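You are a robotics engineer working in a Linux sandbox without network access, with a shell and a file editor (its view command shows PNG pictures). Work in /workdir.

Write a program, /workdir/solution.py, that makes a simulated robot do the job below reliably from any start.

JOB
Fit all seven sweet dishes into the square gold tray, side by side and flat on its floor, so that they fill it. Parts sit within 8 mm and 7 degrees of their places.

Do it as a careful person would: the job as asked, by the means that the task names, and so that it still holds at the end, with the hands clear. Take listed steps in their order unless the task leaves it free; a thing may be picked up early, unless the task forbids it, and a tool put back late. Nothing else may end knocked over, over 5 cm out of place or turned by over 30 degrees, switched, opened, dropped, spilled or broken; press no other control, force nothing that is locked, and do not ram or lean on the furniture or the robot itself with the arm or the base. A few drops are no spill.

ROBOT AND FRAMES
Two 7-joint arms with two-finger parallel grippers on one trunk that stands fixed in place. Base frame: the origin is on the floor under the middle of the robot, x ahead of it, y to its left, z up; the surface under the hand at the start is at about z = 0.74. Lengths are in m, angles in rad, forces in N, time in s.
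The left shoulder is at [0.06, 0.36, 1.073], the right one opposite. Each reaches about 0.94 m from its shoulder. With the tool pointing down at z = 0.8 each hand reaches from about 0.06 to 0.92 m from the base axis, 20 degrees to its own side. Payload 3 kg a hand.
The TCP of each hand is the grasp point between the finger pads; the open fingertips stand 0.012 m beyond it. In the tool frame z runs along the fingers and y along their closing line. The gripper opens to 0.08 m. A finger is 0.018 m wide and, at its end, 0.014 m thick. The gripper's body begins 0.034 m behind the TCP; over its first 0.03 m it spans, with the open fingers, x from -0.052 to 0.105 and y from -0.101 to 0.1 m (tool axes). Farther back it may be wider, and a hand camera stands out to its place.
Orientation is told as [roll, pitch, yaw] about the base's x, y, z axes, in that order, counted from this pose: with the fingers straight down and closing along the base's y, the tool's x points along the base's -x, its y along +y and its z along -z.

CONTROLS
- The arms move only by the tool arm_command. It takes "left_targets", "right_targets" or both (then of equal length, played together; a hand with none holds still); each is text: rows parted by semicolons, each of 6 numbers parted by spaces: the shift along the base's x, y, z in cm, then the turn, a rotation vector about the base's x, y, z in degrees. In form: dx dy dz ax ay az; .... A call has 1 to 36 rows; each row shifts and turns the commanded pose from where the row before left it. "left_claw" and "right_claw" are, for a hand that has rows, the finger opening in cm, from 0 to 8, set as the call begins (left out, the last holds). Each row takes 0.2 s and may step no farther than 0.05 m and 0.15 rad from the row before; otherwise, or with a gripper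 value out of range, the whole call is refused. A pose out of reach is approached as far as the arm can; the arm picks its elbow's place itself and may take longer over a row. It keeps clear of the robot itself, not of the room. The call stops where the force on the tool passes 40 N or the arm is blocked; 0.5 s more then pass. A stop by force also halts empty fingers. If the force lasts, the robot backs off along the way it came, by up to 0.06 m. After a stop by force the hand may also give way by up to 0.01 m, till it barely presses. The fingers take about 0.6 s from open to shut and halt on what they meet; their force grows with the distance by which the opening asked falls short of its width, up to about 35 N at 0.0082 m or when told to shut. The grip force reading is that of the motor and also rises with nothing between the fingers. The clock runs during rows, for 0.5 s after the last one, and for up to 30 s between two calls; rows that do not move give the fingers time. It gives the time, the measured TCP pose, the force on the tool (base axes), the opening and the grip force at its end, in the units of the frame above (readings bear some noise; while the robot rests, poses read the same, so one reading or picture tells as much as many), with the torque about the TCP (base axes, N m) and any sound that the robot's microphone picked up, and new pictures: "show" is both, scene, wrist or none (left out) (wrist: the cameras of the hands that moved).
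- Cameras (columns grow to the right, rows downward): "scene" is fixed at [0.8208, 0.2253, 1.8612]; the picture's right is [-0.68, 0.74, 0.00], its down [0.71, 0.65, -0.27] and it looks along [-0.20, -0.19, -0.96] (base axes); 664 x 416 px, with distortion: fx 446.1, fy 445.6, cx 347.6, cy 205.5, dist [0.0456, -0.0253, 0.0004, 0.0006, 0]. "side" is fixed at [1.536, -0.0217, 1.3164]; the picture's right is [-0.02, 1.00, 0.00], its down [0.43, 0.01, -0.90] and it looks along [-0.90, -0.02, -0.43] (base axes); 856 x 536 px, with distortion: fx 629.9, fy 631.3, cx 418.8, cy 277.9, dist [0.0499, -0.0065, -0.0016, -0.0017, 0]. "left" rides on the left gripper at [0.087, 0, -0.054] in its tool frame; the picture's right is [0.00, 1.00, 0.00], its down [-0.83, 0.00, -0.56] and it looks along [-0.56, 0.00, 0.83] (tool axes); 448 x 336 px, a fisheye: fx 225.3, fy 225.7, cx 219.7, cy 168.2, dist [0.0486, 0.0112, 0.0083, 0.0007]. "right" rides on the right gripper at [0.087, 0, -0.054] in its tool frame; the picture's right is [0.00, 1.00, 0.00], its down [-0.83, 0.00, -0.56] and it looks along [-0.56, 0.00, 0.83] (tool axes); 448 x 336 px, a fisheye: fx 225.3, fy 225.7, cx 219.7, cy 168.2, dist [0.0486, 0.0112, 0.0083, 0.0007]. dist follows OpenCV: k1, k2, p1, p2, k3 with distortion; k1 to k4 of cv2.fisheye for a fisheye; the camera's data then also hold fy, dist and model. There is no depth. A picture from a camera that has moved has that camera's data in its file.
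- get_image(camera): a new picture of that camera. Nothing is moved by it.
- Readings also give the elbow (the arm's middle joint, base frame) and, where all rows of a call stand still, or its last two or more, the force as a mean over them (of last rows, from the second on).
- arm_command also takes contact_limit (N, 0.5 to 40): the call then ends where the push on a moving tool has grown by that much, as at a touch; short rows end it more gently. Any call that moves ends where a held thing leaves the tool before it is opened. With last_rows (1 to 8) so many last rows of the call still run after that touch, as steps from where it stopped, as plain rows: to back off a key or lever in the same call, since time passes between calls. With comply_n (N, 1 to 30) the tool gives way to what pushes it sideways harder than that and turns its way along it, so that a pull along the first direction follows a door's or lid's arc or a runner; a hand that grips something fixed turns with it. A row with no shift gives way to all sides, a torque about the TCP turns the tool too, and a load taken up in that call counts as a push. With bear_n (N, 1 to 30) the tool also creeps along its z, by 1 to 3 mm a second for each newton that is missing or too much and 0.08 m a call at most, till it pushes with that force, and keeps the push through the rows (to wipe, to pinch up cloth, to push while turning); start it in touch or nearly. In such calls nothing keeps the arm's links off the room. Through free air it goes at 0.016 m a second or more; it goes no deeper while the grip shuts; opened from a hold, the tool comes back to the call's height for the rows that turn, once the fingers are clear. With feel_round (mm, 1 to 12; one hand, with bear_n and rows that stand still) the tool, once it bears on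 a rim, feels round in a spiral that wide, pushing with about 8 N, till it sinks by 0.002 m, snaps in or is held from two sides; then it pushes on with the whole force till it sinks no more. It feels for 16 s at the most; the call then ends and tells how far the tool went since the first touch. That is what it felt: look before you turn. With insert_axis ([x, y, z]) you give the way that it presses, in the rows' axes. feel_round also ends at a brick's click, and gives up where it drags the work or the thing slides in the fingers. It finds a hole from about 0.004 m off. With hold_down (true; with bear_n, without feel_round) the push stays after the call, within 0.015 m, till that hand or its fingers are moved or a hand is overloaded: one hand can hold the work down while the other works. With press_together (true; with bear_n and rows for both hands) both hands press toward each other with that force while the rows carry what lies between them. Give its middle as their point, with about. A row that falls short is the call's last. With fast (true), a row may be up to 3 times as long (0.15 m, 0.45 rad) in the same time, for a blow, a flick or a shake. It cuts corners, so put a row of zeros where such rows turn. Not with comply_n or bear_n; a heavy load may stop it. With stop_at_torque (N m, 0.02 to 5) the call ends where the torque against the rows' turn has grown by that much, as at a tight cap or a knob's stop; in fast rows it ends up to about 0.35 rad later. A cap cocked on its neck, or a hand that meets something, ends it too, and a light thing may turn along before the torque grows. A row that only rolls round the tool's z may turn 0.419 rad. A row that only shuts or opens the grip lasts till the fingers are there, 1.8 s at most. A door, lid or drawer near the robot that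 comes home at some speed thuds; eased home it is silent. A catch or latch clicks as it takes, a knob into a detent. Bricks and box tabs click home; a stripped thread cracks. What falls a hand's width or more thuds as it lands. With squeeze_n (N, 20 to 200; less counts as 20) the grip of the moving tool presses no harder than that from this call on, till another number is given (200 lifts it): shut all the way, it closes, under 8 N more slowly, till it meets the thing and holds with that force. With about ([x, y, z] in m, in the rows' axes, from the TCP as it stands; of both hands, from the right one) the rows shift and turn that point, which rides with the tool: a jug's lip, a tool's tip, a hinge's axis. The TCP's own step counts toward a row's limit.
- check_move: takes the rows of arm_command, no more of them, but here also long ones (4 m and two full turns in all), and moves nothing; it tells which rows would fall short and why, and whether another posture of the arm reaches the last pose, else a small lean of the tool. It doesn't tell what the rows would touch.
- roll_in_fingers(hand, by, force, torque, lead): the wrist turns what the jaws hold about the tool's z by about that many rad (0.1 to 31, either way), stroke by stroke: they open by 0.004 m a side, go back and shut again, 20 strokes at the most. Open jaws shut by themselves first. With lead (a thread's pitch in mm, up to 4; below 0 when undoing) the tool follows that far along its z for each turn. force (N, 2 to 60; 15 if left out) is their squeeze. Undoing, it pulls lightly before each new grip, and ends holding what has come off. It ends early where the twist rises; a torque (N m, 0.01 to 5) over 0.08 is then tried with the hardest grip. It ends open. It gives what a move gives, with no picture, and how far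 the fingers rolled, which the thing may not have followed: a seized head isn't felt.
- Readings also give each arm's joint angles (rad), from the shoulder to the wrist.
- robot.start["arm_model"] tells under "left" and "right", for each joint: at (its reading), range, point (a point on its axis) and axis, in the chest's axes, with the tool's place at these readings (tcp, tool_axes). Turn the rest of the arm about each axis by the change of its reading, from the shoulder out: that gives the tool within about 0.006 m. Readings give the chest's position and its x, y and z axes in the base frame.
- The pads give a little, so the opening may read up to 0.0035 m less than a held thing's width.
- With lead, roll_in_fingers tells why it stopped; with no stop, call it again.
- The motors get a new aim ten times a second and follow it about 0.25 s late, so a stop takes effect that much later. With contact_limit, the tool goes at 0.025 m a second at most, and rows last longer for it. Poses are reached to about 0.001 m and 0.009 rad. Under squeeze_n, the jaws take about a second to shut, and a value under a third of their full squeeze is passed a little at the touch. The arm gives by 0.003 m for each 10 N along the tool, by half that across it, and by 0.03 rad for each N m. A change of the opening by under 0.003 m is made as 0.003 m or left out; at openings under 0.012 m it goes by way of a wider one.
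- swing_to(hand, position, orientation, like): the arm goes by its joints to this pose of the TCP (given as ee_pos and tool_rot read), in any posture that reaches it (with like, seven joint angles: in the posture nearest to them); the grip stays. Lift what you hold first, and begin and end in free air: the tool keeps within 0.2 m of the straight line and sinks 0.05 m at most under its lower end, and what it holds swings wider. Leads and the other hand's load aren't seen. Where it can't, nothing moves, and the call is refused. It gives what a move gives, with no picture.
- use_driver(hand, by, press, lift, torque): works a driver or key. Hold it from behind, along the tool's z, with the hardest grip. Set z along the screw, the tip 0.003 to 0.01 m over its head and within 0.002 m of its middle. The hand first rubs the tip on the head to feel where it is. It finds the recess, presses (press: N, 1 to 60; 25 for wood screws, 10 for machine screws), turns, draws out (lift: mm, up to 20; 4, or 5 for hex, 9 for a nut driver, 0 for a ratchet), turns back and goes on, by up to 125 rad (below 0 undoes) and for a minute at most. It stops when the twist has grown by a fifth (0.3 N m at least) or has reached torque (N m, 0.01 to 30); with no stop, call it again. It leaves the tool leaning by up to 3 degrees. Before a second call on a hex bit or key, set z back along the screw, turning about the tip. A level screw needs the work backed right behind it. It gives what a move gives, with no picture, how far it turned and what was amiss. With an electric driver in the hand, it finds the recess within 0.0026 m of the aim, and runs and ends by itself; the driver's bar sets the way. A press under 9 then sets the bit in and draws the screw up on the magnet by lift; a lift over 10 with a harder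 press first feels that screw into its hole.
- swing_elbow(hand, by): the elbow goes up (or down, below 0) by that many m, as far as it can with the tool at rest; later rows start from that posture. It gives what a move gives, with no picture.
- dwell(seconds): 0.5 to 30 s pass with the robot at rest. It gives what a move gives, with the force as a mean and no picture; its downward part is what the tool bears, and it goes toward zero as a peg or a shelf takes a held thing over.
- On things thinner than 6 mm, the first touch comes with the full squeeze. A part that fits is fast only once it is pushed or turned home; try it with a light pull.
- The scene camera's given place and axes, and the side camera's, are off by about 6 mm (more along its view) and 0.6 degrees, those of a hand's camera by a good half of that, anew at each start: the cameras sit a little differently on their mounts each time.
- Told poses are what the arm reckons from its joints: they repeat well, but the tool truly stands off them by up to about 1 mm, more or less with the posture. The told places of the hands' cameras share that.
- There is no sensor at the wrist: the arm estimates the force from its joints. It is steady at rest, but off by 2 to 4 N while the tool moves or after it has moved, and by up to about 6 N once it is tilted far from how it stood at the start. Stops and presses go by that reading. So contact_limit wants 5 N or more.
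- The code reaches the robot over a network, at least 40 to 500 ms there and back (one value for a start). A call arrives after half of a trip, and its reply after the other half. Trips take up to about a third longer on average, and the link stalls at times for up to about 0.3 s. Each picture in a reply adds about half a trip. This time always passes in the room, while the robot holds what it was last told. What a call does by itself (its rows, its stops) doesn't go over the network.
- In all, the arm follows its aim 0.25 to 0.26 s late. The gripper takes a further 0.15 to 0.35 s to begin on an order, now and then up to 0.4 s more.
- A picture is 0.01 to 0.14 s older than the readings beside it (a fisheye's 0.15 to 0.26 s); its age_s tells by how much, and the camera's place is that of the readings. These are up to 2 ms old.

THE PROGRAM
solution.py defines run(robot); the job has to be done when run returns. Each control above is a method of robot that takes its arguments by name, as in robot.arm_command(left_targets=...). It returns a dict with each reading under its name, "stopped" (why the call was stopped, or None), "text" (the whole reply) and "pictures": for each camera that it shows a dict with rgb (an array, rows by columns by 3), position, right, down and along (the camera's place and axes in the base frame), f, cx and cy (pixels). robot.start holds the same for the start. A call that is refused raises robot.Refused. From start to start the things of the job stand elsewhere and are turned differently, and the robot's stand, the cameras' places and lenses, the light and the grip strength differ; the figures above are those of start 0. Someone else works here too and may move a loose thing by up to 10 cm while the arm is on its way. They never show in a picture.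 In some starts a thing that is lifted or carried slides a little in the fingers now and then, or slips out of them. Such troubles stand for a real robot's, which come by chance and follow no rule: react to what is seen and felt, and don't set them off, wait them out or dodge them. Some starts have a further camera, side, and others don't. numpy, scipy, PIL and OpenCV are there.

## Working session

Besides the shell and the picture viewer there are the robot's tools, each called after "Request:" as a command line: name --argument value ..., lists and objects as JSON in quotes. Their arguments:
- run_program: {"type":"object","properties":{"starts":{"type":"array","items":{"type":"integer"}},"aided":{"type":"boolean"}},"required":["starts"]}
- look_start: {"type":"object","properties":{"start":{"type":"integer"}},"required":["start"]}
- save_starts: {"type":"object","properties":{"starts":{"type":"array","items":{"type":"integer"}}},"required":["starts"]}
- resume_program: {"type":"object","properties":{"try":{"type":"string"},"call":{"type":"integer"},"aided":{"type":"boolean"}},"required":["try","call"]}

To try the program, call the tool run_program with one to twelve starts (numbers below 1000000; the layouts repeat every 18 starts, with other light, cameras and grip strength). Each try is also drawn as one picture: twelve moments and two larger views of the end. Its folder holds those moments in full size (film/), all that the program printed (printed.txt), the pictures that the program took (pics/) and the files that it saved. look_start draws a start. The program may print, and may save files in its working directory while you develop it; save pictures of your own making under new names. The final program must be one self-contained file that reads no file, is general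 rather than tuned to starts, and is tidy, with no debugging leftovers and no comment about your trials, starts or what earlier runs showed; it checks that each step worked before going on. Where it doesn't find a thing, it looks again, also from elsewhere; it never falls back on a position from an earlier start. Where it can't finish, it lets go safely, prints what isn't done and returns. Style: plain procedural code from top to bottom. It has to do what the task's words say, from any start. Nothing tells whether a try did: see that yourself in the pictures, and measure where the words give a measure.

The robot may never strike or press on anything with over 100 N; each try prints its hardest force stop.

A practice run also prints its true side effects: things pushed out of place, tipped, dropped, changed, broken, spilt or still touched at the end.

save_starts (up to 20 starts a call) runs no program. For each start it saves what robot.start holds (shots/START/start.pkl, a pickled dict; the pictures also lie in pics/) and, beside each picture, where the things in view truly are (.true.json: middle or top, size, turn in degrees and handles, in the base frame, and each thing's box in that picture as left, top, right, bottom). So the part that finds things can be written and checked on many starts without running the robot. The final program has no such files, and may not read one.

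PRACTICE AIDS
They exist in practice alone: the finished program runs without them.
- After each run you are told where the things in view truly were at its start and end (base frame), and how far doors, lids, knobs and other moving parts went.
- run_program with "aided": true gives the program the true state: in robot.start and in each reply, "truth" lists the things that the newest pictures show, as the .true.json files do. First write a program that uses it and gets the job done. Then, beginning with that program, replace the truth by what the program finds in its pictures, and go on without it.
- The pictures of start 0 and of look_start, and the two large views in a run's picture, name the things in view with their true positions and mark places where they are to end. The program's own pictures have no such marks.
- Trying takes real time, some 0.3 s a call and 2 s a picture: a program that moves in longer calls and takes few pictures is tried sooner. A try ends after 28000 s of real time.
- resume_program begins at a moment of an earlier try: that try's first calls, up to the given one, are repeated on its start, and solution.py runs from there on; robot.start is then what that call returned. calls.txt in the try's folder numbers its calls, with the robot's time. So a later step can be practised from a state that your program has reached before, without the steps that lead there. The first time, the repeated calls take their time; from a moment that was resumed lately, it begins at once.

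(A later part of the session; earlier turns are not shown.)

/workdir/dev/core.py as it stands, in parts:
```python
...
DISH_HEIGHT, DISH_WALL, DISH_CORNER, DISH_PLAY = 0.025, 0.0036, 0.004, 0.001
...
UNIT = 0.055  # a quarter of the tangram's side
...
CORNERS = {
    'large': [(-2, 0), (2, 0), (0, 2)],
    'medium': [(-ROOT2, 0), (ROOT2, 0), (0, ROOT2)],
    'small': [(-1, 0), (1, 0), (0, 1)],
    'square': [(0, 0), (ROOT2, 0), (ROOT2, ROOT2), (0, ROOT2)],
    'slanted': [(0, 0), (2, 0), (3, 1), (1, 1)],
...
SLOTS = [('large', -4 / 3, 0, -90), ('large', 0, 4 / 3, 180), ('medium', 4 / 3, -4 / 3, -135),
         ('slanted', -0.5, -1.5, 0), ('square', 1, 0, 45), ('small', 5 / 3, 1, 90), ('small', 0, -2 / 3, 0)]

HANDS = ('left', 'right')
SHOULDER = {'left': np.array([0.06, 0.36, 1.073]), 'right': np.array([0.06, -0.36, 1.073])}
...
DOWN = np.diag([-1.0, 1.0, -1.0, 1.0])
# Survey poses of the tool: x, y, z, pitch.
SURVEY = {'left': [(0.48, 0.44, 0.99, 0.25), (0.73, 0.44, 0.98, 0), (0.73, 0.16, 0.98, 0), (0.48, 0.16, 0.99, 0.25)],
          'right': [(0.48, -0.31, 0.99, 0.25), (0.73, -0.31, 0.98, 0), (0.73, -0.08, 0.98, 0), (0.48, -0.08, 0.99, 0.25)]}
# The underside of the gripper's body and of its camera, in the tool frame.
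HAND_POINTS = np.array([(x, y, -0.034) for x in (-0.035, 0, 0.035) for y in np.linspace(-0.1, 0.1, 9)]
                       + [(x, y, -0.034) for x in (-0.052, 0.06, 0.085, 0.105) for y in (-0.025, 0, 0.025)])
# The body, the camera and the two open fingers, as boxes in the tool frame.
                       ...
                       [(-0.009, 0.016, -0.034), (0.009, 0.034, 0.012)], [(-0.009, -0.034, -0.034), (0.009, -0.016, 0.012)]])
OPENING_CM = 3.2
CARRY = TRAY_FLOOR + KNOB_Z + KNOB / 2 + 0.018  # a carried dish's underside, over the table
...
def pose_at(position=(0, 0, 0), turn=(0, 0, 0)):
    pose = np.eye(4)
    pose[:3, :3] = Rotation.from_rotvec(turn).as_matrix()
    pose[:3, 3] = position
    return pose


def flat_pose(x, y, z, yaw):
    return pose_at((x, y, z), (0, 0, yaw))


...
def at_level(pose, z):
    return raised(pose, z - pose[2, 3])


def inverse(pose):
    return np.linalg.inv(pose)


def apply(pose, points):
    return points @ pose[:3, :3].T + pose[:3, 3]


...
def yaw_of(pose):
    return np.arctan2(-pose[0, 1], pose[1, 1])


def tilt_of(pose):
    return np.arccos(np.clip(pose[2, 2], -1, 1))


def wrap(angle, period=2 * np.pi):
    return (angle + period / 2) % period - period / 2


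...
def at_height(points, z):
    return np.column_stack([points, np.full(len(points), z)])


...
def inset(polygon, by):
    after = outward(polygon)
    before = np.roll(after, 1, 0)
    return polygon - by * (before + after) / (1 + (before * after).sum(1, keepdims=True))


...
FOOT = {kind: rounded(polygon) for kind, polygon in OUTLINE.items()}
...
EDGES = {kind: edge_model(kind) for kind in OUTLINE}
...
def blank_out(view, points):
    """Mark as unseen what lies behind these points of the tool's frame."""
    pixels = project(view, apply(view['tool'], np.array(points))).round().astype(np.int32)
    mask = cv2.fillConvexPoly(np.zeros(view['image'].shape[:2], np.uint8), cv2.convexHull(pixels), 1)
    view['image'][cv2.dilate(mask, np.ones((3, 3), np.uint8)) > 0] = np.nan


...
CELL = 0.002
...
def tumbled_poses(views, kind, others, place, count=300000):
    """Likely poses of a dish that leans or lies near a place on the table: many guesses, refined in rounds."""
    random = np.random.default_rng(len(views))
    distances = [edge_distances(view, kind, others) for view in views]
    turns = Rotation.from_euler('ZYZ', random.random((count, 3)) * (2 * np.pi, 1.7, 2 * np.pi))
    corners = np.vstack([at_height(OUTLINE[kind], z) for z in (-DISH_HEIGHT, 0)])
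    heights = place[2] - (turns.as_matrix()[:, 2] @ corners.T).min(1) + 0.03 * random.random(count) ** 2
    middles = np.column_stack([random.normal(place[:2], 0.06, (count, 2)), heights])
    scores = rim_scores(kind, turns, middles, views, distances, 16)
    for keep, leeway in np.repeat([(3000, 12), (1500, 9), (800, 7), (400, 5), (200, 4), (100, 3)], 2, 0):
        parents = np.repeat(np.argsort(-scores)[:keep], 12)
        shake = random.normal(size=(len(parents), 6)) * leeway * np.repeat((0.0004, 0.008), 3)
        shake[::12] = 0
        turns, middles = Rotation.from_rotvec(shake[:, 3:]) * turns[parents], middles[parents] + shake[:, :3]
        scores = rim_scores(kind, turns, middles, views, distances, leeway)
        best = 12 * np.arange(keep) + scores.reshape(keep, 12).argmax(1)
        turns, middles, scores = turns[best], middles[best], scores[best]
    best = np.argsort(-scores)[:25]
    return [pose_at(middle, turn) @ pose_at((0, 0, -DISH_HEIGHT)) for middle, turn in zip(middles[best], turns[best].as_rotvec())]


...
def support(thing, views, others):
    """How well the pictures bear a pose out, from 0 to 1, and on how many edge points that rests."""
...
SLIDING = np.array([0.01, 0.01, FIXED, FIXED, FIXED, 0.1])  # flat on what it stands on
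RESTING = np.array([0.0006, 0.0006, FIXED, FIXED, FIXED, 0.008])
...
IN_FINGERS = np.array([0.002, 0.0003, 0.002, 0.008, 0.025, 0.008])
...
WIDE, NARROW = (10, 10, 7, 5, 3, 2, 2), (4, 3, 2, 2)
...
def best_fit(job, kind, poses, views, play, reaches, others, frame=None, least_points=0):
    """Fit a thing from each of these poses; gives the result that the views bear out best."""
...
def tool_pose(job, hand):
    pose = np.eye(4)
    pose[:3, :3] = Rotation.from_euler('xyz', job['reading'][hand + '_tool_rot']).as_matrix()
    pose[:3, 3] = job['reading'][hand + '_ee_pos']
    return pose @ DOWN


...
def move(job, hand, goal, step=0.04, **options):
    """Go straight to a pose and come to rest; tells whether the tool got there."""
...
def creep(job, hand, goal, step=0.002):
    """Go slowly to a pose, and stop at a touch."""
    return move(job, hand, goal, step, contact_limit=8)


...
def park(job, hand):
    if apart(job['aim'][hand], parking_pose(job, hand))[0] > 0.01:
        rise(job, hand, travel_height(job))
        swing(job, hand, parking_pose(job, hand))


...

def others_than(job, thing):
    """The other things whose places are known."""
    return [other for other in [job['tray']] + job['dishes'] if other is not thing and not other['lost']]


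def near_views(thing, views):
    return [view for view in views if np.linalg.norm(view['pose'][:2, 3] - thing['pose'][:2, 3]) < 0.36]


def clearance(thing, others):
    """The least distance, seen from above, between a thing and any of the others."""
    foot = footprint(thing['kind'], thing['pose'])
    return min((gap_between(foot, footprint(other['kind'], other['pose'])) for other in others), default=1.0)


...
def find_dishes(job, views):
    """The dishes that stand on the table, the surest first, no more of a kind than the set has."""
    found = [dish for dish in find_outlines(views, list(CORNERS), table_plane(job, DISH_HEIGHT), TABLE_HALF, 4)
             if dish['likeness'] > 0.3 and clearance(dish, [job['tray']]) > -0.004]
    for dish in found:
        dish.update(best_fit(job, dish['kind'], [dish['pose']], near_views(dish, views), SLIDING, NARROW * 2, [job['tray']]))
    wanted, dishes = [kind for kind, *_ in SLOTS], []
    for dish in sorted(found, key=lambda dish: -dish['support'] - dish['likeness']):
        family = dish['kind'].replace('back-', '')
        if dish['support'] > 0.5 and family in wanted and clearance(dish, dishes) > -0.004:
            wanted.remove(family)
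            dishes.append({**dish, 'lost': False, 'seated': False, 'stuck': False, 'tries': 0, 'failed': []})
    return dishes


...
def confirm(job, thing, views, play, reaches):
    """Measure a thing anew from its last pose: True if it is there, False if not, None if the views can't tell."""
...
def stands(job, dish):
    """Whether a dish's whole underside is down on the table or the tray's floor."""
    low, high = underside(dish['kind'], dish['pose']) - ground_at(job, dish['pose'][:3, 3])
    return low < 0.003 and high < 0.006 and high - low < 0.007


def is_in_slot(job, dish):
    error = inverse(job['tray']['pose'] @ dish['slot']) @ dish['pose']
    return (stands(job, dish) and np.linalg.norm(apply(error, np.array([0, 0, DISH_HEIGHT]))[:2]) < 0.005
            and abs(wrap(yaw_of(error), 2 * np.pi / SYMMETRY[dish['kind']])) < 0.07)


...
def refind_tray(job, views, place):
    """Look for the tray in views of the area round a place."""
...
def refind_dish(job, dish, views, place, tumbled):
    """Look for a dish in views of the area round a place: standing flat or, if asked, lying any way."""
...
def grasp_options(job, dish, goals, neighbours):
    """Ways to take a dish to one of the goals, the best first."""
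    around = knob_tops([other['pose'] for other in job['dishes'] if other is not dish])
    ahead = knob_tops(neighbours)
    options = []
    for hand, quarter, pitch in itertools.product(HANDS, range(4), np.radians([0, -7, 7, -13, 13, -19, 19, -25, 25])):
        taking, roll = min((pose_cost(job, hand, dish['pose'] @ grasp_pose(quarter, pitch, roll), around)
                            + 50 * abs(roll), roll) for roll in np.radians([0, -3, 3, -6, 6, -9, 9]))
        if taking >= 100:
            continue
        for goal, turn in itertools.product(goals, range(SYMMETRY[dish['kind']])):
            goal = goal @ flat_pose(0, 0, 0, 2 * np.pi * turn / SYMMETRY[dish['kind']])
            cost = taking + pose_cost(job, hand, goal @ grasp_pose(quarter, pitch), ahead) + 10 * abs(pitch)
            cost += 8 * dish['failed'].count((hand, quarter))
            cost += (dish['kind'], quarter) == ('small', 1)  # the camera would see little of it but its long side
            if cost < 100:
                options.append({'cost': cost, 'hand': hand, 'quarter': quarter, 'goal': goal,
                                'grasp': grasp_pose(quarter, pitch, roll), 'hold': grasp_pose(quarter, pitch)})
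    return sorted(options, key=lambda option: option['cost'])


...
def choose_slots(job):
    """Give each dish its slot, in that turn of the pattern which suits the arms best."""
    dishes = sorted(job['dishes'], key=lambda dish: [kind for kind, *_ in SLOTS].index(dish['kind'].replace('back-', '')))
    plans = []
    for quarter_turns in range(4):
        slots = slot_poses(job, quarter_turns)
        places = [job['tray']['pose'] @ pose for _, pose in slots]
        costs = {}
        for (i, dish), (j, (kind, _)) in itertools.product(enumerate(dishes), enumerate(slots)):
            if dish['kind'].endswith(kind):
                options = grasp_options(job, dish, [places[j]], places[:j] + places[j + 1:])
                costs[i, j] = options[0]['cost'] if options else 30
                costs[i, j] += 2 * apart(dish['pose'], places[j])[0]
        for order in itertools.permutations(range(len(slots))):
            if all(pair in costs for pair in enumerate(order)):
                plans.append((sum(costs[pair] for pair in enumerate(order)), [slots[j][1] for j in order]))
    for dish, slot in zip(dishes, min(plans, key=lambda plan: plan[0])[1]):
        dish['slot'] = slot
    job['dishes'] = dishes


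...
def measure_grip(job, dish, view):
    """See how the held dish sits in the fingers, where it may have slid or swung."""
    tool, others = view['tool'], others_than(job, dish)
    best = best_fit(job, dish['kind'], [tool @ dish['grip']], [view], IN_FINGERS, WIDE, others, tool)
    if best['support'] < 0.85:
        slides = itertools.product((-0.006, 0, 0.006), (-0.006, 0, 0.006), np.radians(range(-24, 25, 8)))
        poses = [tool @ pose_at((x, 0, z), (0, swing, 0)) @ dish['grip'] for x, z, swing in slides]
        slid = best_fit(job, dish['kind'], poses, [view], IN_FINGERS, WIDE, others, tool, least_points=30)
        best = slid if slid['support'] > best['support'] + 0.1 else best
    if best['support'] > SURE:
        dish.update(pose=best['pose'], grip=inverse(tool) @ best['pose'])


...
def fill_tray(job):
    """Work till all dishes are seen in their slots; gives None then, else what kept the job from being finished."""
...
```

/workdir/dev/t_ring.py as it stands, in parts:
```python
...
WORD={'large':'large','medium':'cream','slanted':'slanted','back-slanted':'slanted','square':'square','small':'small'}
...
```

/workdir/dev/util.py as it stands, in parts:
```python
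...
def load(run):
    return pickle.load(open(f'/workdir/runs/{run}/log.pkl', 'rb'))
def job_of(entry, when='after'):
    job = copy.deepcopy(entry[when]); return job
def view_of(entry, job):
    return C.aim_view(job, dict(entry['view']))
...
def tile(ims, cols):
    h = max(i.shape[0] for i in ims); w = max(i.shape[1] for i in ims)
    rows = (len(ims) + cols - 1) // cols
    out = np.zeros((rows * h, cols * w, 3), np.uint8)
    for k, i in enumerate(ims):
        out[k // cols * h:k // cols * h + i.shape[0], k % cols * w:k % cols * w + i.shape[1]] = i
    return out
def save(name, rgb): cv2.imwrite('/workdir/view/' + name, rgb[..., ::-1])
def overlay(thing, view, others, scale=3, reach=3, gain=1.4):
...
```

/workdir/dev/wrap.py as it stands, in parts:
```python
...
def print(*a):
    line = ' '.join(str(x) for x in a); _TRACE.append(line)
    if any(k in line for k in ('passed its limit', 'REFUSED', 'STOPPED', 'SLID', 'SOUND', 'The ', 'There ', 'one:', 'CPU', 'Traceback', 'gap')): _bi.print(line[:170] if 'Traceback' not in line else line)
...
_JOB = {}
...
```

```bash
cd /workdir/dev && cat > t_slid.py <<'E'
from util import *
from core import *
from t_ring import WORD
import glob, os
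from multiprocessing import Pool
cv2.setNumThreads(1)
def one(run):
    L=load(run); out=[]; n=0
    for k,e in enumerate(L):
        if e['who'] not in ('look_while_lowering','set_in_tray','put_down') or not e['before']['held']: continue
        job=job_of(e,'before'); v=view_of(e,job); d=job['held']; tool=v['tool']; others=others_than(job,d)
        if v['width']<0.01: continue
        ts=[t for t in e['truth'] if WORD[d['kind']] in t['name']]
        if not ts: continue
        t=min(ts,key=lambda t:np.linalg.norm(t['centre']-tool[:3,3])); n+=1
        best=best_fit(job,d['kind'],[tool@d['grip']],[v],IN_FINGERS,WIDE,others,tool)
        tl=lambda b:np.degrees(tilt_of(b['pose'])) if b['points'] else -1
        q=round(yaw_of(inverse(d['grip']))/(np.pi/2))%4
        if best['support']<0.85:
            slides=itertools.product((-0.006,0,0.006),(-0.006,0,0.006),np.radians(range(-24,25,8)))
            slid=best_fit(job,d['kind'],[tool@pose_at((x,0,z),(0,s,0))@d['grip'] for x,z,s in slides],[v],IN_FINGERS,WIDE,others,tool,least_points=30)
            if slid['support']>best['support']+0.1 or abs(tl(best)-t['tilt'])>2:
                out.append('%s %d %s q%d true %d | base %.2f n %d tilt %.1f | slid %.2f n %d tilt %.1f'%(run,k,d['kind'],q,t['tilt'],best['support'],best['points'],tl(best),slid['support'],slid['points'],tl(slid)))
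        elif abs(tl(best)-t['tilt'])>2.2: out.append('%s %d %s q%d true %d | base %.2f n %d tilt %.1f'%(run,k,d['kind'],q,t['tilt'],best['support'],best['points'],tl(best)))
    return out,n
if __name__=='__main__':
    runs=sorted(os.path.basename(p) for pre in sys.argv[1:] for p in glob.glob('/workdir/runs/%s_*'%pre))
    with Pool(2) as p: R=p.map(one,runs,1)
    print(sum(n for _,n in R)); print('\n'.join(l for o,_ in R for l in o))
E
OMP_NUM_THREADS=1 python t_slid.py 009 010 011 012 013 016 017 018
```

```text
multiprocessing.pool.RemoteTraceback: 
"""
Traceback (most recent call last):
  File "/workdir/dev/t_slid.py", line 8, in one
    L=load(run); out=[]; n=0
  File "/workdir/dev/util.py", line 6, in load
    return pickle.load(open(f'/workdir/runs/{run}/log.pkl', 'rb'))
                       ~~~~^^^^^^^^^^^^^^^^^^^^^^^^^^^^^^^^^^^^^^
FileNotFoundError: [Errno 2] No such file or directory: '/workdir/runs/010_start6/log.pkl'
"""

The above exception was the direct cause of the following exception:

Traceback (most recent call last):
  File "/workdir/dev/t_slid.py", line 28, in <module>
    with Pool(2) as p: R=p.map(one,runs,1)
                         ~~~~~^^^^^^^^^^^^
FileNotFoundError: [Errno 2] No such file or directory: '/workdir/runs/010_start6/log.pkl'
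```

```bash
cd /workdir/dev && sed -i "s#for p in glob.glob('/workdir/runs/%s_\*'%pre))#for p in glob.glob('/workdir/runs/%s_*'%pre) if os.path.exists(p+'/log.pkl'))#" t_slid.py && OMP_NUM_THREADS=1 python t_slid.py 009 011 012 013 016 017 018 2>&1 | tail -40
```

```text
629
012_start6 19 large q3 true 7 | base 0.66 n 226 tilt 3.9 | slid 1.00 n 176 tilt 10.2
012_start6 20 large q3 true 8 | base 1.00 n 144 tilt 0.4
012_start6 21 large q3 true 11 | base 1.00 n 119 tilt 1.2
013_start10 31 slanted q0 true 0 | base 0.65 n 87 tilt 0.8 | slid 1.00 n 87 tilt 1.0
013_start14 23 large q0 true 1 | base 0.61 n 127 tilt 0.3 | slid 1.00 n 127 tilt 1.5
013_start15 42 small q1 true 3 | base 1.00 n 64 tilt 0.6
013_start15 43 small q1 true 4 | base 0.98 n 55 tilt 0.3
013_start16 56 small q1 true 1 | base 0.80 n 71 tilt 0.4 | slid 0.95 n 71 tilt 0.9
013_start16 57 small q1 true 1 | base 0.80 n 66 tilt 0.6 | slid 0.93 n 66 tilt 1.2
013_start16 58 small q1 true 1 | base 0.78 n 64 tilt 0.3 | slid 0.98 n 64 tilt 1.2
013_start9 33 slanted q1 true 0 | base 0.84 n 120 tilt 0.4 | slid 1.00 n 120 tilt 0.9
016_start27 57 small q3 true 26 | base 0.00 n 0 tilt -1.0 | slid 0.00 n 0 tilt -1.0
016_start30 56 small q1 true 24 | base 0.00 n 10 tilt 24.4 | slid 0.17 n 55 tilt 0.2
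017_start32 24 large q3 true 0 | base 1.00 n 190 tilt 2.3
017_start32 69 square q3 true 2 | base 0.67 n 109 tilt 0.2 | slid 0.78 n 108 tilt 2.4
017_start32 70 square q3 true 0 | base 0.61 n 119 tilt 0.7 | slid 0.75 n 119 tilt 0.5
017_start39 19 large q2 true 0 | base 0.78 n 150 tilt 0.4 | slid 1.00 n 119 tilt 0.4
017_start39 20 large q2 true 1 | base 0.83 n 154 tilt 0.4 | slid 1.00 n 115 tilt 0.1
018_start106 42 small q1 true 0 | base 0.81 n 65 tilt 0.4 | slid 0.98 n 66 tilt 7.8
018_start106 43 small q1 true 8 | base 0.97 n 65 tilt 1.1
018_start106 44 small q1 true 7 | base 0.92 n 71 tilt 0.7
018_start106 45 small q1 true 6 | base 0.95 n 66 tilt 0.5
018_start106 46 small q1 true 6 | base 0.91 n 64 tilt 0.4
```

```bash
cd /workdir/dev && python - <<'E'
s=open('core.py').read()
def rep(a,b,n=1):
    global s
    assert s.count(a)==n,(a,s.count(a))
    s=s.replace(a,b)
rep('''    if best['support'] < 0.85:
        slides = itertools.product((-0.006, 0, 0.006), (-0.006, 0, 0.006), np.radians(range(-24, 25, 8)))
        poses = [tool @ pose_at((x, 0, z), (0, swing, 0)) @ dish['grip'] for x, z, swing in slides]
        slid = best_fit(job, dish['kind'], poses, [view], IN_FINGERS, WIDE, others, tool, least_points=30)
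        best = slid if slid['support'] > best['support'] + 0.1 else best
''','''    for slide, swings in ((0.0015, [0]), (0.006, np.radians(range(-24, 25, 8)))):  # a small slide is the likelier
        if best['support'] < 0.85:
            poses = [tool @ pose_at((x, 0, z), (0, swing, 0)) @ dish['grip']
                     for x, z, swing in itertools.product((-slide, 0, slide), (-slide, 0, slide), swings)]
            slid = best_fit(job, dish['kind'], poses, [view], IN_FINGERS, WIDE, others, tool, least_points=30)
            best = slid if slid['support'] > min(best['support'] + 0.1, 0.85) else best
''')
rep("return low < 0.003 and high < 0.006 and high - low < 0.007","return low < 0.004 and high < 0.007 and high - low < 0.01")
rep("np.array([0, 0, DISH_HEIGHT]))[:2]) < 0.005","np.array([0, 0, DISH_HEIGHT]))[:2]) < 0.006")
rep("cost += (dish['kind'], quarter) == ('small', 1)  #","cost += 2 * ((dish['kind'], quarter) == ('small', 1))  #")
open('core.py','w').write(s)
t=open('t_slid.py').read()
a=t.index("        if best['support']<0.85:"); b=t.index("    return out,n")
t=t[:a]+"""        g0=d['grip']; measure_grip(job,d,v); p=tool@d['grip']; ch=d['grip']@inverse(g0)
        if best['support']<0.85 or abs(np.degrees(tilt_of(p))-t['tilt'])>2.2: out.append('%s %d %s q%d true %d | base %.2f n %d tilt %.1f | final %.2f tilt %.1f d %s'%(run,k,d['kind'],q,t['tilt'],best['support'],best['points'],tl(best),support({**d,'pose':p},[v],[o for o in others if o is not d])[0],np.degrees(tilt_of(p)),np.round(ch[:3,3]*1000,1)))
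"""+t[b:]
open('t_slid.py','w').write(t)
E
OMP_NUM_THREADS=1 python t_slid.py 012 013 016 017 018 2>&1 | cut -c5- | tail -50
```

```text
start6 19 large q3 true 7 | base 0.66 n 226 tilt 3.9 | final 1.00 tilt 10.2 d [ 3.8  0.4 -4.9]
start6 20 large q3 true 8 | base 1.00 n 144 tilt 0.4 | final 1.00 tilt 0.4 d [ 0.  -0.1  0.6]
start6 21 large q3 true 11 | base 1.00 n 119 tilt 1.2 | final 1.00 tilt 1.2 d [0.1 0.2 0.5]
start10 31 slanted q0 true 0 | base 0.65 n 87 tilt 0.8 | final 1.00 tilt 1.0 d [0.5 1.  0. ]
start14 23 large q0 true 1 | base 0.61 n 127 tilt 0.3 | final 1.00 tilt 1.5 d [ 0.6  0.2 -0.8]
start14 41 square q0 true 0 | base 0.85 n 95 tilt 0.2 | final 0.86 tilt 0.2 d [ 0.2 -0.1  0.1]
start15 42 small q1 true 3 | base 1.00 n 64 tilt 0.6 | final 1.00 tilt 0.6 d [-0.2  0.1  0. ]
start15 43 small q1 true 4 | base 0.98 n 55 tilt 0.3 | final 0.98 tilt 0.3 d [ 0.2 -0.  -0.3]
start16 56 small q1 true 1 | base 0.80 n 71 tilt 0.4 | final 0.85 tilt 0.2 d [ 1.7 -0.  -0.8]
start16 57 small q1 true 1 | base 0.80 n 66 tilt 0.6 | final 0.93 tilt 1.2 d [ 0.2 -0.1 -0.7]
start16 58 small q1 true 1 | base 0.78 n 64 tilt 0.3 | final 0.86 tilt 0.6 d [-0.  -0.   0.1]
start4 37 square q3 true 0 | base 0.84 n 101 tilt 0.5 | final 0.85 tilt 0.5 d [-0.3 -0.3 -0.2]
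start9 33 slanted q1 true 0 | base 0.84 n 120 tilt 0.4 | final 0.92 tilt 0.5 d [-0.1  0.1  0.3]
start9 38 square q3 true 0 | base 0.84 n 95 tilt 0.7 | final 0.86 tilt 1.1 d [ 0.3 -0.1  0.2]
start9 53 small q0 true 0 | base 0.83 n 49 tilt 0.2 | final 0.88 tilt 0.3 d [ 0.9  0.1 -1.7]
start27 57 small q3 true 26 | base 0.00 n 0 tilt -1.0 | final 0.00 tilt 26.7 d [0. 0. 0.]
start30 56 small q1 true 24 | base 0.00 n 10 tilt 24.4 | final 0.00 tilt 24.3 d [-0. -0.  0.]
start32 24 large q3 true 0 | base 1.00 n 190 tilt 2.3 | final 1.00 tilt 2.3 d [-0.1  0.4  0.8]
start32 67 square q3 true 1 | base 0.76 n 106 tilt 1.6 | final 0.76 tilt 1.6 d [1.  0.2 0.5]
start32 68 square q3 true 2 | base 0.70 n 111 tilt 0.2 | final 0.70 tilt 0.2 d [ 0.2  0.1 -0.4]
start32 69 square q3 true 2 | base 0.67 n 109 tilt 0.2 | final 0.78 tilt 2.4 d [-2.8  0.1  1. ]
start32 70 square q3 true 0 | base 0.61 n 119 tilt 0.7 | final 0.74 tilt 0.3 d [ 0.7  0.1 -0.3]
start37 51 square q0 true 0 | base 0.85 n 116 tilt 0.0 | final 0.88 tilt 0.1 d [-0.7  0.   0.8]
start37 53 square q0 true 0 | base 0.78 n 95 tilt 0.9 | final 0.78 tilt 0.9 d [ 0.8  0.  -0. ]
start39 19 large q2 true 0 | base 0.78 n 150 tilt 0.4 | final 1.00 tilt 0.4 d [ 1.   0.2 -1. ]
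start39 20 large q2 true 1 | base 0.83 n 154 tilt 0.4 | final 1.00 tilt 0.1 d [-0.6  0.1  0.1]
start39 49 square q1 true 0 | base 0.85 n 93 tilt 0.1 | final 0.86 tilt 0.1 d [ 0.2 -0.2 -0.6]
start106 42 small q1 true 0 | base 0.81 n 65 tilt 0.4 | final 0.98 tilt 7.8 d [ 1.3 -0.  -2.4]
start106 43 small q1 true 8 | base 0.97 n 65 tilt 1.1 | final 0.97 tilt 1.1 d [ 0.   0.1 -0.3]
start106 44 small q1 true 7 | base 0.92 n 71 tilt 0.7 | final 0.92 tilt 0.7 d [-0.1  0.   0.3]
start106 45 small q1 true 6 | base 0.95 n 66 tilt 0.5 | final 0.95 tilt 0.5 d [-0.3  0.   0.4]
start106 46 small q1 true 6 | base 0.91 n 64 tilt 0.4 | final 0.91 tilt 0.4 d [-0.3 -0.   0.5]
```

```bash
cd /workdir/dev && OMP_NUM_THREADS=1 python - <<'E'
from util import *
from core import *
ims=[]
for run,k in (('018_start106',42),('012_start6',20)):
    L=load(run); e=L[k]; job=job_of(e,'before'); v=view_of(e,job); d=job['held']; tool=v['tool']; others=others_than(job,d)
    b=best_fit(job,d['kind'],[tool@d['grip']],[v],IN_FINGERS,WIDE,others,tool)
    ims.append(overlay(b,v,others,2,gain=1.2)[:420,:620])
    if k==42: measure_grip(job,d,v); ims.append(overlay(d,v,others,2,gain=1.2)[:420,:620])
    else:
        e=L[19]; job=job_of(e,'after'); v=view_of(e,job); d=job['held']; d['pose']=v['tool']@d['grip']; ims.append(overlay(d,v,others_than(job,d),2,gain=1.2)[:420,:620])
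save('a.png',tile(ims,2))
E
```

```text
(no output)
```

View /workdir/view/a.png

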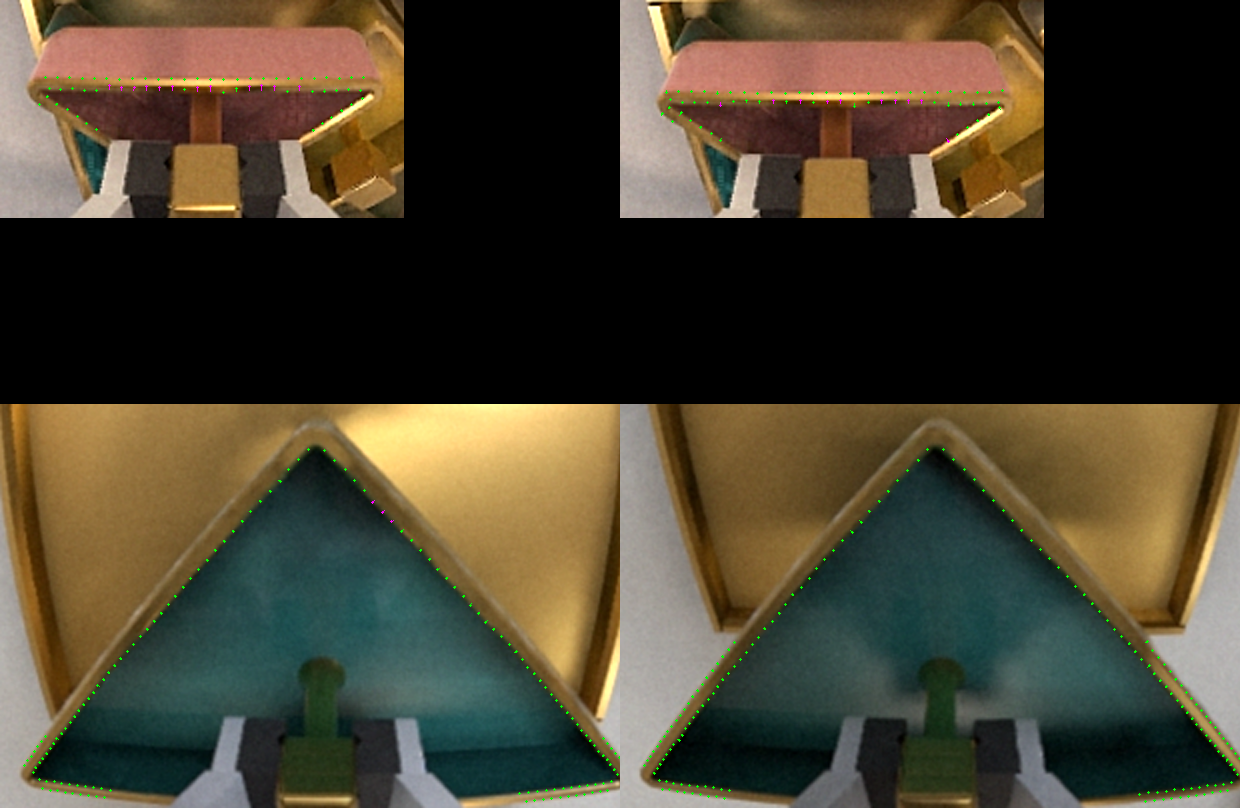

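```bash
cd /workdir/dev && OMP_NUM_THREADS=1 python - <<'E'
from util import *
from core import *
L=load('012_start6')
for k in range(18,24):
    e=L[k]; t=e['view']['tool']; h=e['after']['held']
    print(k,e['who'],np.round(t[:3,3],4),'tool tilt %.1f'%np.degrees(tilt_of(t@DOWN)),[(x['centre'],x.get('turn'),x['tilt']) for x in e['truth'] if 'large' in x['name']], h and np.round(apply(t@h['grip'],np.array([0,(FOOT['large'][:,1].min()+FOOT['large'][:,1].max())/2,0.027])),4))
E
grep -A16 "look 19" ../runs/012_start6/trace.txt | cut -c1-200
```

```text
18 pick [0.5914 0.2945 0.8175] tool tilt 0.1 [([0.586, 0.311, 0.773], None, 10), ([0.536, -0.099, 0.767], None, 0)] [0.5857 0.3113 0.7985]
19 look_while_lowering [0.7019 0.1125 0.8651] tool tilt 0.1 [([0.683, 0.113, 0.852], None, 7), ([0.536, -0.099, 0.767], None, 0)] [0.6851 0.1127 0.8436]
20 look_while_lowering [0.7078 0.1139 0.8225] tool tilt 15.1 [([0.686, 0.114, 0.814], None, 8), ([0.536, -0.099, 0.767], None, 0)] [0.6857 0.114  0.8035]
21 set_in_tray [0.7083 0.1136 0.7917] tool tilt 17.7 [([0.686, 0.114, 0.785], None, 11), ([0.536, -0.099, 0.767], None, 0)] None
22 let_go [0.7084 0.1136 0.8526] tool tilt 17.7 [([0.681, 0.114, 0.775], None, 0), ([0.536, -0.099, 0.767], None, 0)] None
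23 views_of [0.7044 0.1134 0.9495] tool tilt 8.4 [([0.681, 0.114, 0.775], None, 0), ([0.536, -0.099, 0.767], None, 0)] Nonegrep: ../runs/012_start6/trace.txt: No such file or directory
```

```bash
cd /workdir/dev && python - <<'E'
s=open('core.py').read()
def rep(a,b,n=1):
    global s
    assert s.count(a)==n,(a,s.count(a))
    s=s.replace(a,b)
rep('''    for slide, swings in ((0.0015, [0]), (0.006, np.radians(range(-24, 25, 8)))):  # a small slide is the likelier
        if best['support'] < 0.85:
''','''    for doubt, slide, swings in ((0.85, 0.0015, [0]), (0.7, 0.006, np.radians(range(-24, 25, 8)))):
        if best['support'] < doubt:
''')
rep("slid['support'] > min(best['support'] + 0.1, 0.85)","slid['support'] > best['support'] + 0.1")
open('core.py','w').write(s)
E
awk 'length>120{print FILENAME": "FNR": "length}' core.py | wc -l; awk 'length>120{print FNR": "$0}' core.py
```

```text
14
44:           'right': [(0.48, -0.31, 0.99, 0.25), (0.73, -0.31, 0.98, 0), (0.73, -0.08, 0.98, 0), (0.48, -0.08, 0.99, 0.25)]}
49: HAND_BOXES = np.array([[(-0.035, -0.101, -0.13), (0.035, 0.101, -0.034)], [(-0.052, -0.025, -0.13), (0.105, 0.025, -0.034)],
50:                        [(-0.009, 0.016, -0.034), (0.009, 0.034, 0.012)], [(-0.009, -0.034, -0.034), (0.009, -0.016, 0.012)]])
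136: OUTLINE = {kind: inset((np.array(corners) - np.mean(corners, 0)) * UNIT, DISH_PLAY) for kind, corners in CORNERS.items()}
336:             pose = plane @ flat_pose(column * CELL - half[0], row * CELL - half[1], -height, best_yaw[kind][row, column])
398:     return [pose_at(middle, turn) @ pose_at((0, 0, -DISH_HEIGHT)) for middle, turn in zip(middles[best], turns[best].as_rotvec())]
769:         dish.update(best_fit(job, dish['kind'], [dish['pose']], near_views(dish, views), SLIDING, NARROW * 2, [job['tray']]))
863:     missed = [dish for dish, score in seen['dishes'] if score < 0.8 and confirm(job, dish, views, RESTING, NARROW) is False]
908:             blank_out(views[-1], apply(held['grip'], np.vstack([EDGES[held['kind']]['point'] * (1.1, 1.1, z) for z in (0, 1)])))
967:     """Look for a lost thing: from above its last place, from all round it, and everywhere; tells whether it is found."""
969:         return refind_tray(job, views, place) if thing is job['tray'] else refind_dish(job, thing, views, place, tumbled)
1075:     dishes = sorted(job['dishes'], key=lambda dish: [kind for kind, *_ in SLOTS].index(dish['kind'].replace('back-', '')))
1205:             creep(job, dish['hand'], dish['pose'] @ pose_at(0.018 * away / np.linalg.norm(away)) @ inverse(dish['grip']))
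1234:     there = move(job, hand, at_level(target, max(job['aim'][hand][2, 3], target[2, 3])), 0.01) and creep(job, hand, target, step)
```

```bash
cd /workdir/dev && python - <<'E'
s=open('core.py').read()
def rep(a,b,n=1):
    global s
    assert s.count(a)==n,(a,s.count(a))
    s=s.replace(a,b)
rep("""SURVEY = {'left': [(0.48, 0.44, 0.99, 0.25), (0.73, 0.44, 0.98, 0), (0.73, 0.16, 0.98, 0), (0.48, 0.16, 0.99, 0.25)],
          'right': [(0.48, -0.31, 0.99, 0.25), (0.73, -0.31, 0.98, 0), (0.73, -0.08, 0.98, 0), (0.48, -0.08, 0.99, 0.25)]}
""","""SURVEY = {
    'left': [(0.48, 0.44, 0.99, 0.25), (0.73, 0.44, 0.98, 0), (0.73, 0.16, 0.98, 0), (0.48, 0.16, 0.99, 0.25)],
    'right': [(0.48, -0.31, 0.99, 0.25), (0.73, -0.31, 0.98, 0), (0.73, -0.08, 0.98, 0), (0.48, -0.08, 0.99, 0.25)],
}
""")
a=s.index("HAND_BOXES = "); b=s.index("OPENING_CM = ")
s=s[:a]+"""HAND_BOXES = np.array([[(-0.035, -0.101, -0.13), (0.035, 0.101, -0.034)],
                       [(-0.052, -0.025, -0.13), (0.105, 0.025, -0.034)],
                       [(-0.009, 0.016, -0.034), (0.009, 0.034, 0.012)],
                       [(-0.009, -0.034, -0.034), (0.009, -0.016, 0.012)]])
"""+s[b:]
rep("OUTLINE = {kind: inset((np.array(corners) - np.mean(corners, 0)) * UNIT, DISH_PLAY) for kind, corners in CORNERS.items()}",
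    "OUTLINE = {kind: inset((corners - np.mean(corners, 0)) * UNIT, DISH_PLAY) for kind, corners in CORNERS.items()}")
rep("""            pose = plane @ flat_pose(column * CELL - half[0], row * CELL - half[1], -height, best_yaw[kind][row, column])
""","""            x, y = np.array([column, row]) * CELL - half
            pose = plane @ flat_pose(x, y, -height, best_yaw[kind][row, column])
""")
rep("""    best = np.argsort(-scores)[:25]
    return [pose_at(middle, turn) @ pose_at((0, 0, -DISH_HEIGHT)) for middle, turn in zip(middles[best], turns[best].as_rotvec())]
""","""    return [pose_at(middles[i], turns.as_rotvec()[i]) @ pose_at((0, 0, -DISH_HEIGHT)) for i in np.argsort(-scores)[:25]]
""")
rep("""        dish.update(best_fit(job, dish['kind'], [dish['pose']], near_views(dish, views), SLIDING, NARROW * 2, [job['tray']]))
""","""        nearby = near_views(dish, views)
        dish.update(best_fit(job, dish['kind'], [dish['pose']], nearby, SLIDING, NARROW * 2, [job['tray']]))
""")
rep("""    missed = [dish for dish, score in seen['dishes'] if score < 0.8 and confirm(job, dish, views, RESTING, NARROW) is False]
""","""    doubted = [dish for dish, score in seen['dishes'] if score < 0.8]
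    missed = [dish for dish in doubted if confirm(job, dish, views, RESTING, NARROW) is False]
""")
rep("""            blank_out(views[-1], apply(held['grip'], np.vstack([EDGES[held['kind']]['point'] * (1.1, 1.1, z) for z in (0, 1)])))
""","""            body = np.vstack([at_height(1.1 * FOOT[held['kind']], z) for z in (0, DISH_HEIGHT)])
            blank_out(views[-1], apply(held['grip'], body))
""")
rep('''"""Look for a lost thing: from above its last place, from all round it, and everywhere; tells whether it is found."""''',
    '''"""Look for a lost thing from above its last place, from all round it, then everywhere; tells if it is found."""''')
rep("""        return refind_tray(job, views, place) if thing is job['tray'] else refind_dish(job, thing, views, place, tumbled)
""","""        if thing is job['tray']:
            return refind_tray(job, views, place)
        return refind_dish(job, thing, views, place, tumbled)
""")
rep("""    dishes = sorted(job['dishes'], key=lambda dish: [kind for kind, *_ in SLOTS].index(dish['kind'].replace('back-', '')))
""","""    dishes = sorted(job['dishes'], key=lambda dish: SET.index(family(dish)))
""")
rep("""    wanted, dishes = [kind for kind, *_ in SLOTS], []
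""","""    wanted, dishes = list(SET), []
""")
rep("""        family = dish['kind'].replace('back-', '')
        if dish['support'] > 0.5 and family in wanted and clearance(dish, dishes) > -0.004:
            wanted.remove(family)
""","""        if dish['support'] > 0.5 and family(dish) in wanted and clearance(dish, dishes) > -0.004:
            wanted.remove(family(dish))
""")
rep("if dish['kind'].endswith(kind):","if family(dish) == kind:")
rep("""def others_than(job, thing):""","""def family(dish):
    return dish['kind'].replace('back-', '')


def others_than(job, thing):""")
rep("""('small', 0, -2 / 3, 0)]
""","""('small', 0, -2 / 3, 0)]
SET = [kind for kind, *_ in SLOTS]
""")
rep("""            creep(job, dish['hand'], dish['pose'] @ pose_at(0.018 * away / np.linalg.norm(away)) @ inverse(dish['grip']))
""","""            clear = dish['pose'] @ pose_at(0.018 * away / np.linalg.norm(away))
            creep(job, dish['hand'], clear @ inverse(dish['grip']))
""")
rep("""    there = move(job, hand, at_level(target, max(job['aim'][hand][2, 3], target[2, 3])), 0.01) and creep(job, hand, target, step)
""","""    above = at_level(target, max(job['aim'][hand][2, 3], target[2, 3]))
    there = move(job, hand, above, 0.01) and creep(job, hand, target, step)
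""")
open('core.py','w').write(s)
E
python -c "import core"; awk 'length>120{print FNR": "$0}' core.py
awk '$2>505 && $2<530' ../runs/017_start32/calls.txt; ls ../shots | head -3
cat > mk_resume.py <<'E'
import sys, pickle, base64, glob
sys.path.insert(0,'/workdir/dev')
from util import *
run,k=sys.argv[1],int(sys.argv[2]); when=sys.argv[3] if len(sys.argv)>3 else 'before'
job=job_of(load(run)[k],when); st=pickle.load(open(sorted(glob.glob('/workdir/shots/*/start.pkl'))[0],'rb'))
for d in job['dishes']: d['failed']=[]; d.setdefault('stuck',False)
blob=base64.b64encode(pickle.dumps((job,{k:st[k] for k in ('arm_model','chest position')}))).decode()
src=open('/workdir/dev/core.py').read()+open('/workdir/dev/wrap.py').read()+'''
def _run(robot):
    import base64
    job, extra = _pk.loads(base64.b64decode(%r))
    robot.start = {**extra, **robot.start}
    job.update(robot=robot, reading=robot.start); _JOB['job'] = job
    job['aim'] = {hand: tool_pose(job, hand) for hand in HANDS}
    print('Done:', fill_tray(job))
    for hand in HANDS: park(job, hand)
''' % blob
open('/workdir/solution.py','w').write(src)
E
python mk_resume.py 017_start32 66
```

```text
263 519.7 s swing_to
264 520.0 s check_move
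265 523.1 s swing_to
266 524.7 s arm_command
267 525.0 s get_image
268 528.7 s arm_command
0
1
10
```

```bash
cd /workdir; ls; ls runs | tail -30; wc -l dev/core.py solution.py
```

```text
dev
pics
runs
shots
solution.py
start0
view
014_start22
014_start23
014_start24
014_start25
015_start101
015_start102
015_start103
015_start104
015_start105
015_start106
015_start107
015_start108
015_start109
015_start110
016_start26
016_start27
016_start28
016_start29
016_start30
016_start31
017_start32
017_start33
017_start34
017_start35
017_start36
017_start37
017_start38
017_start39
018_start104
018_start106
  1410 dev/core.py
  1512 solution.py
  2922 total
```

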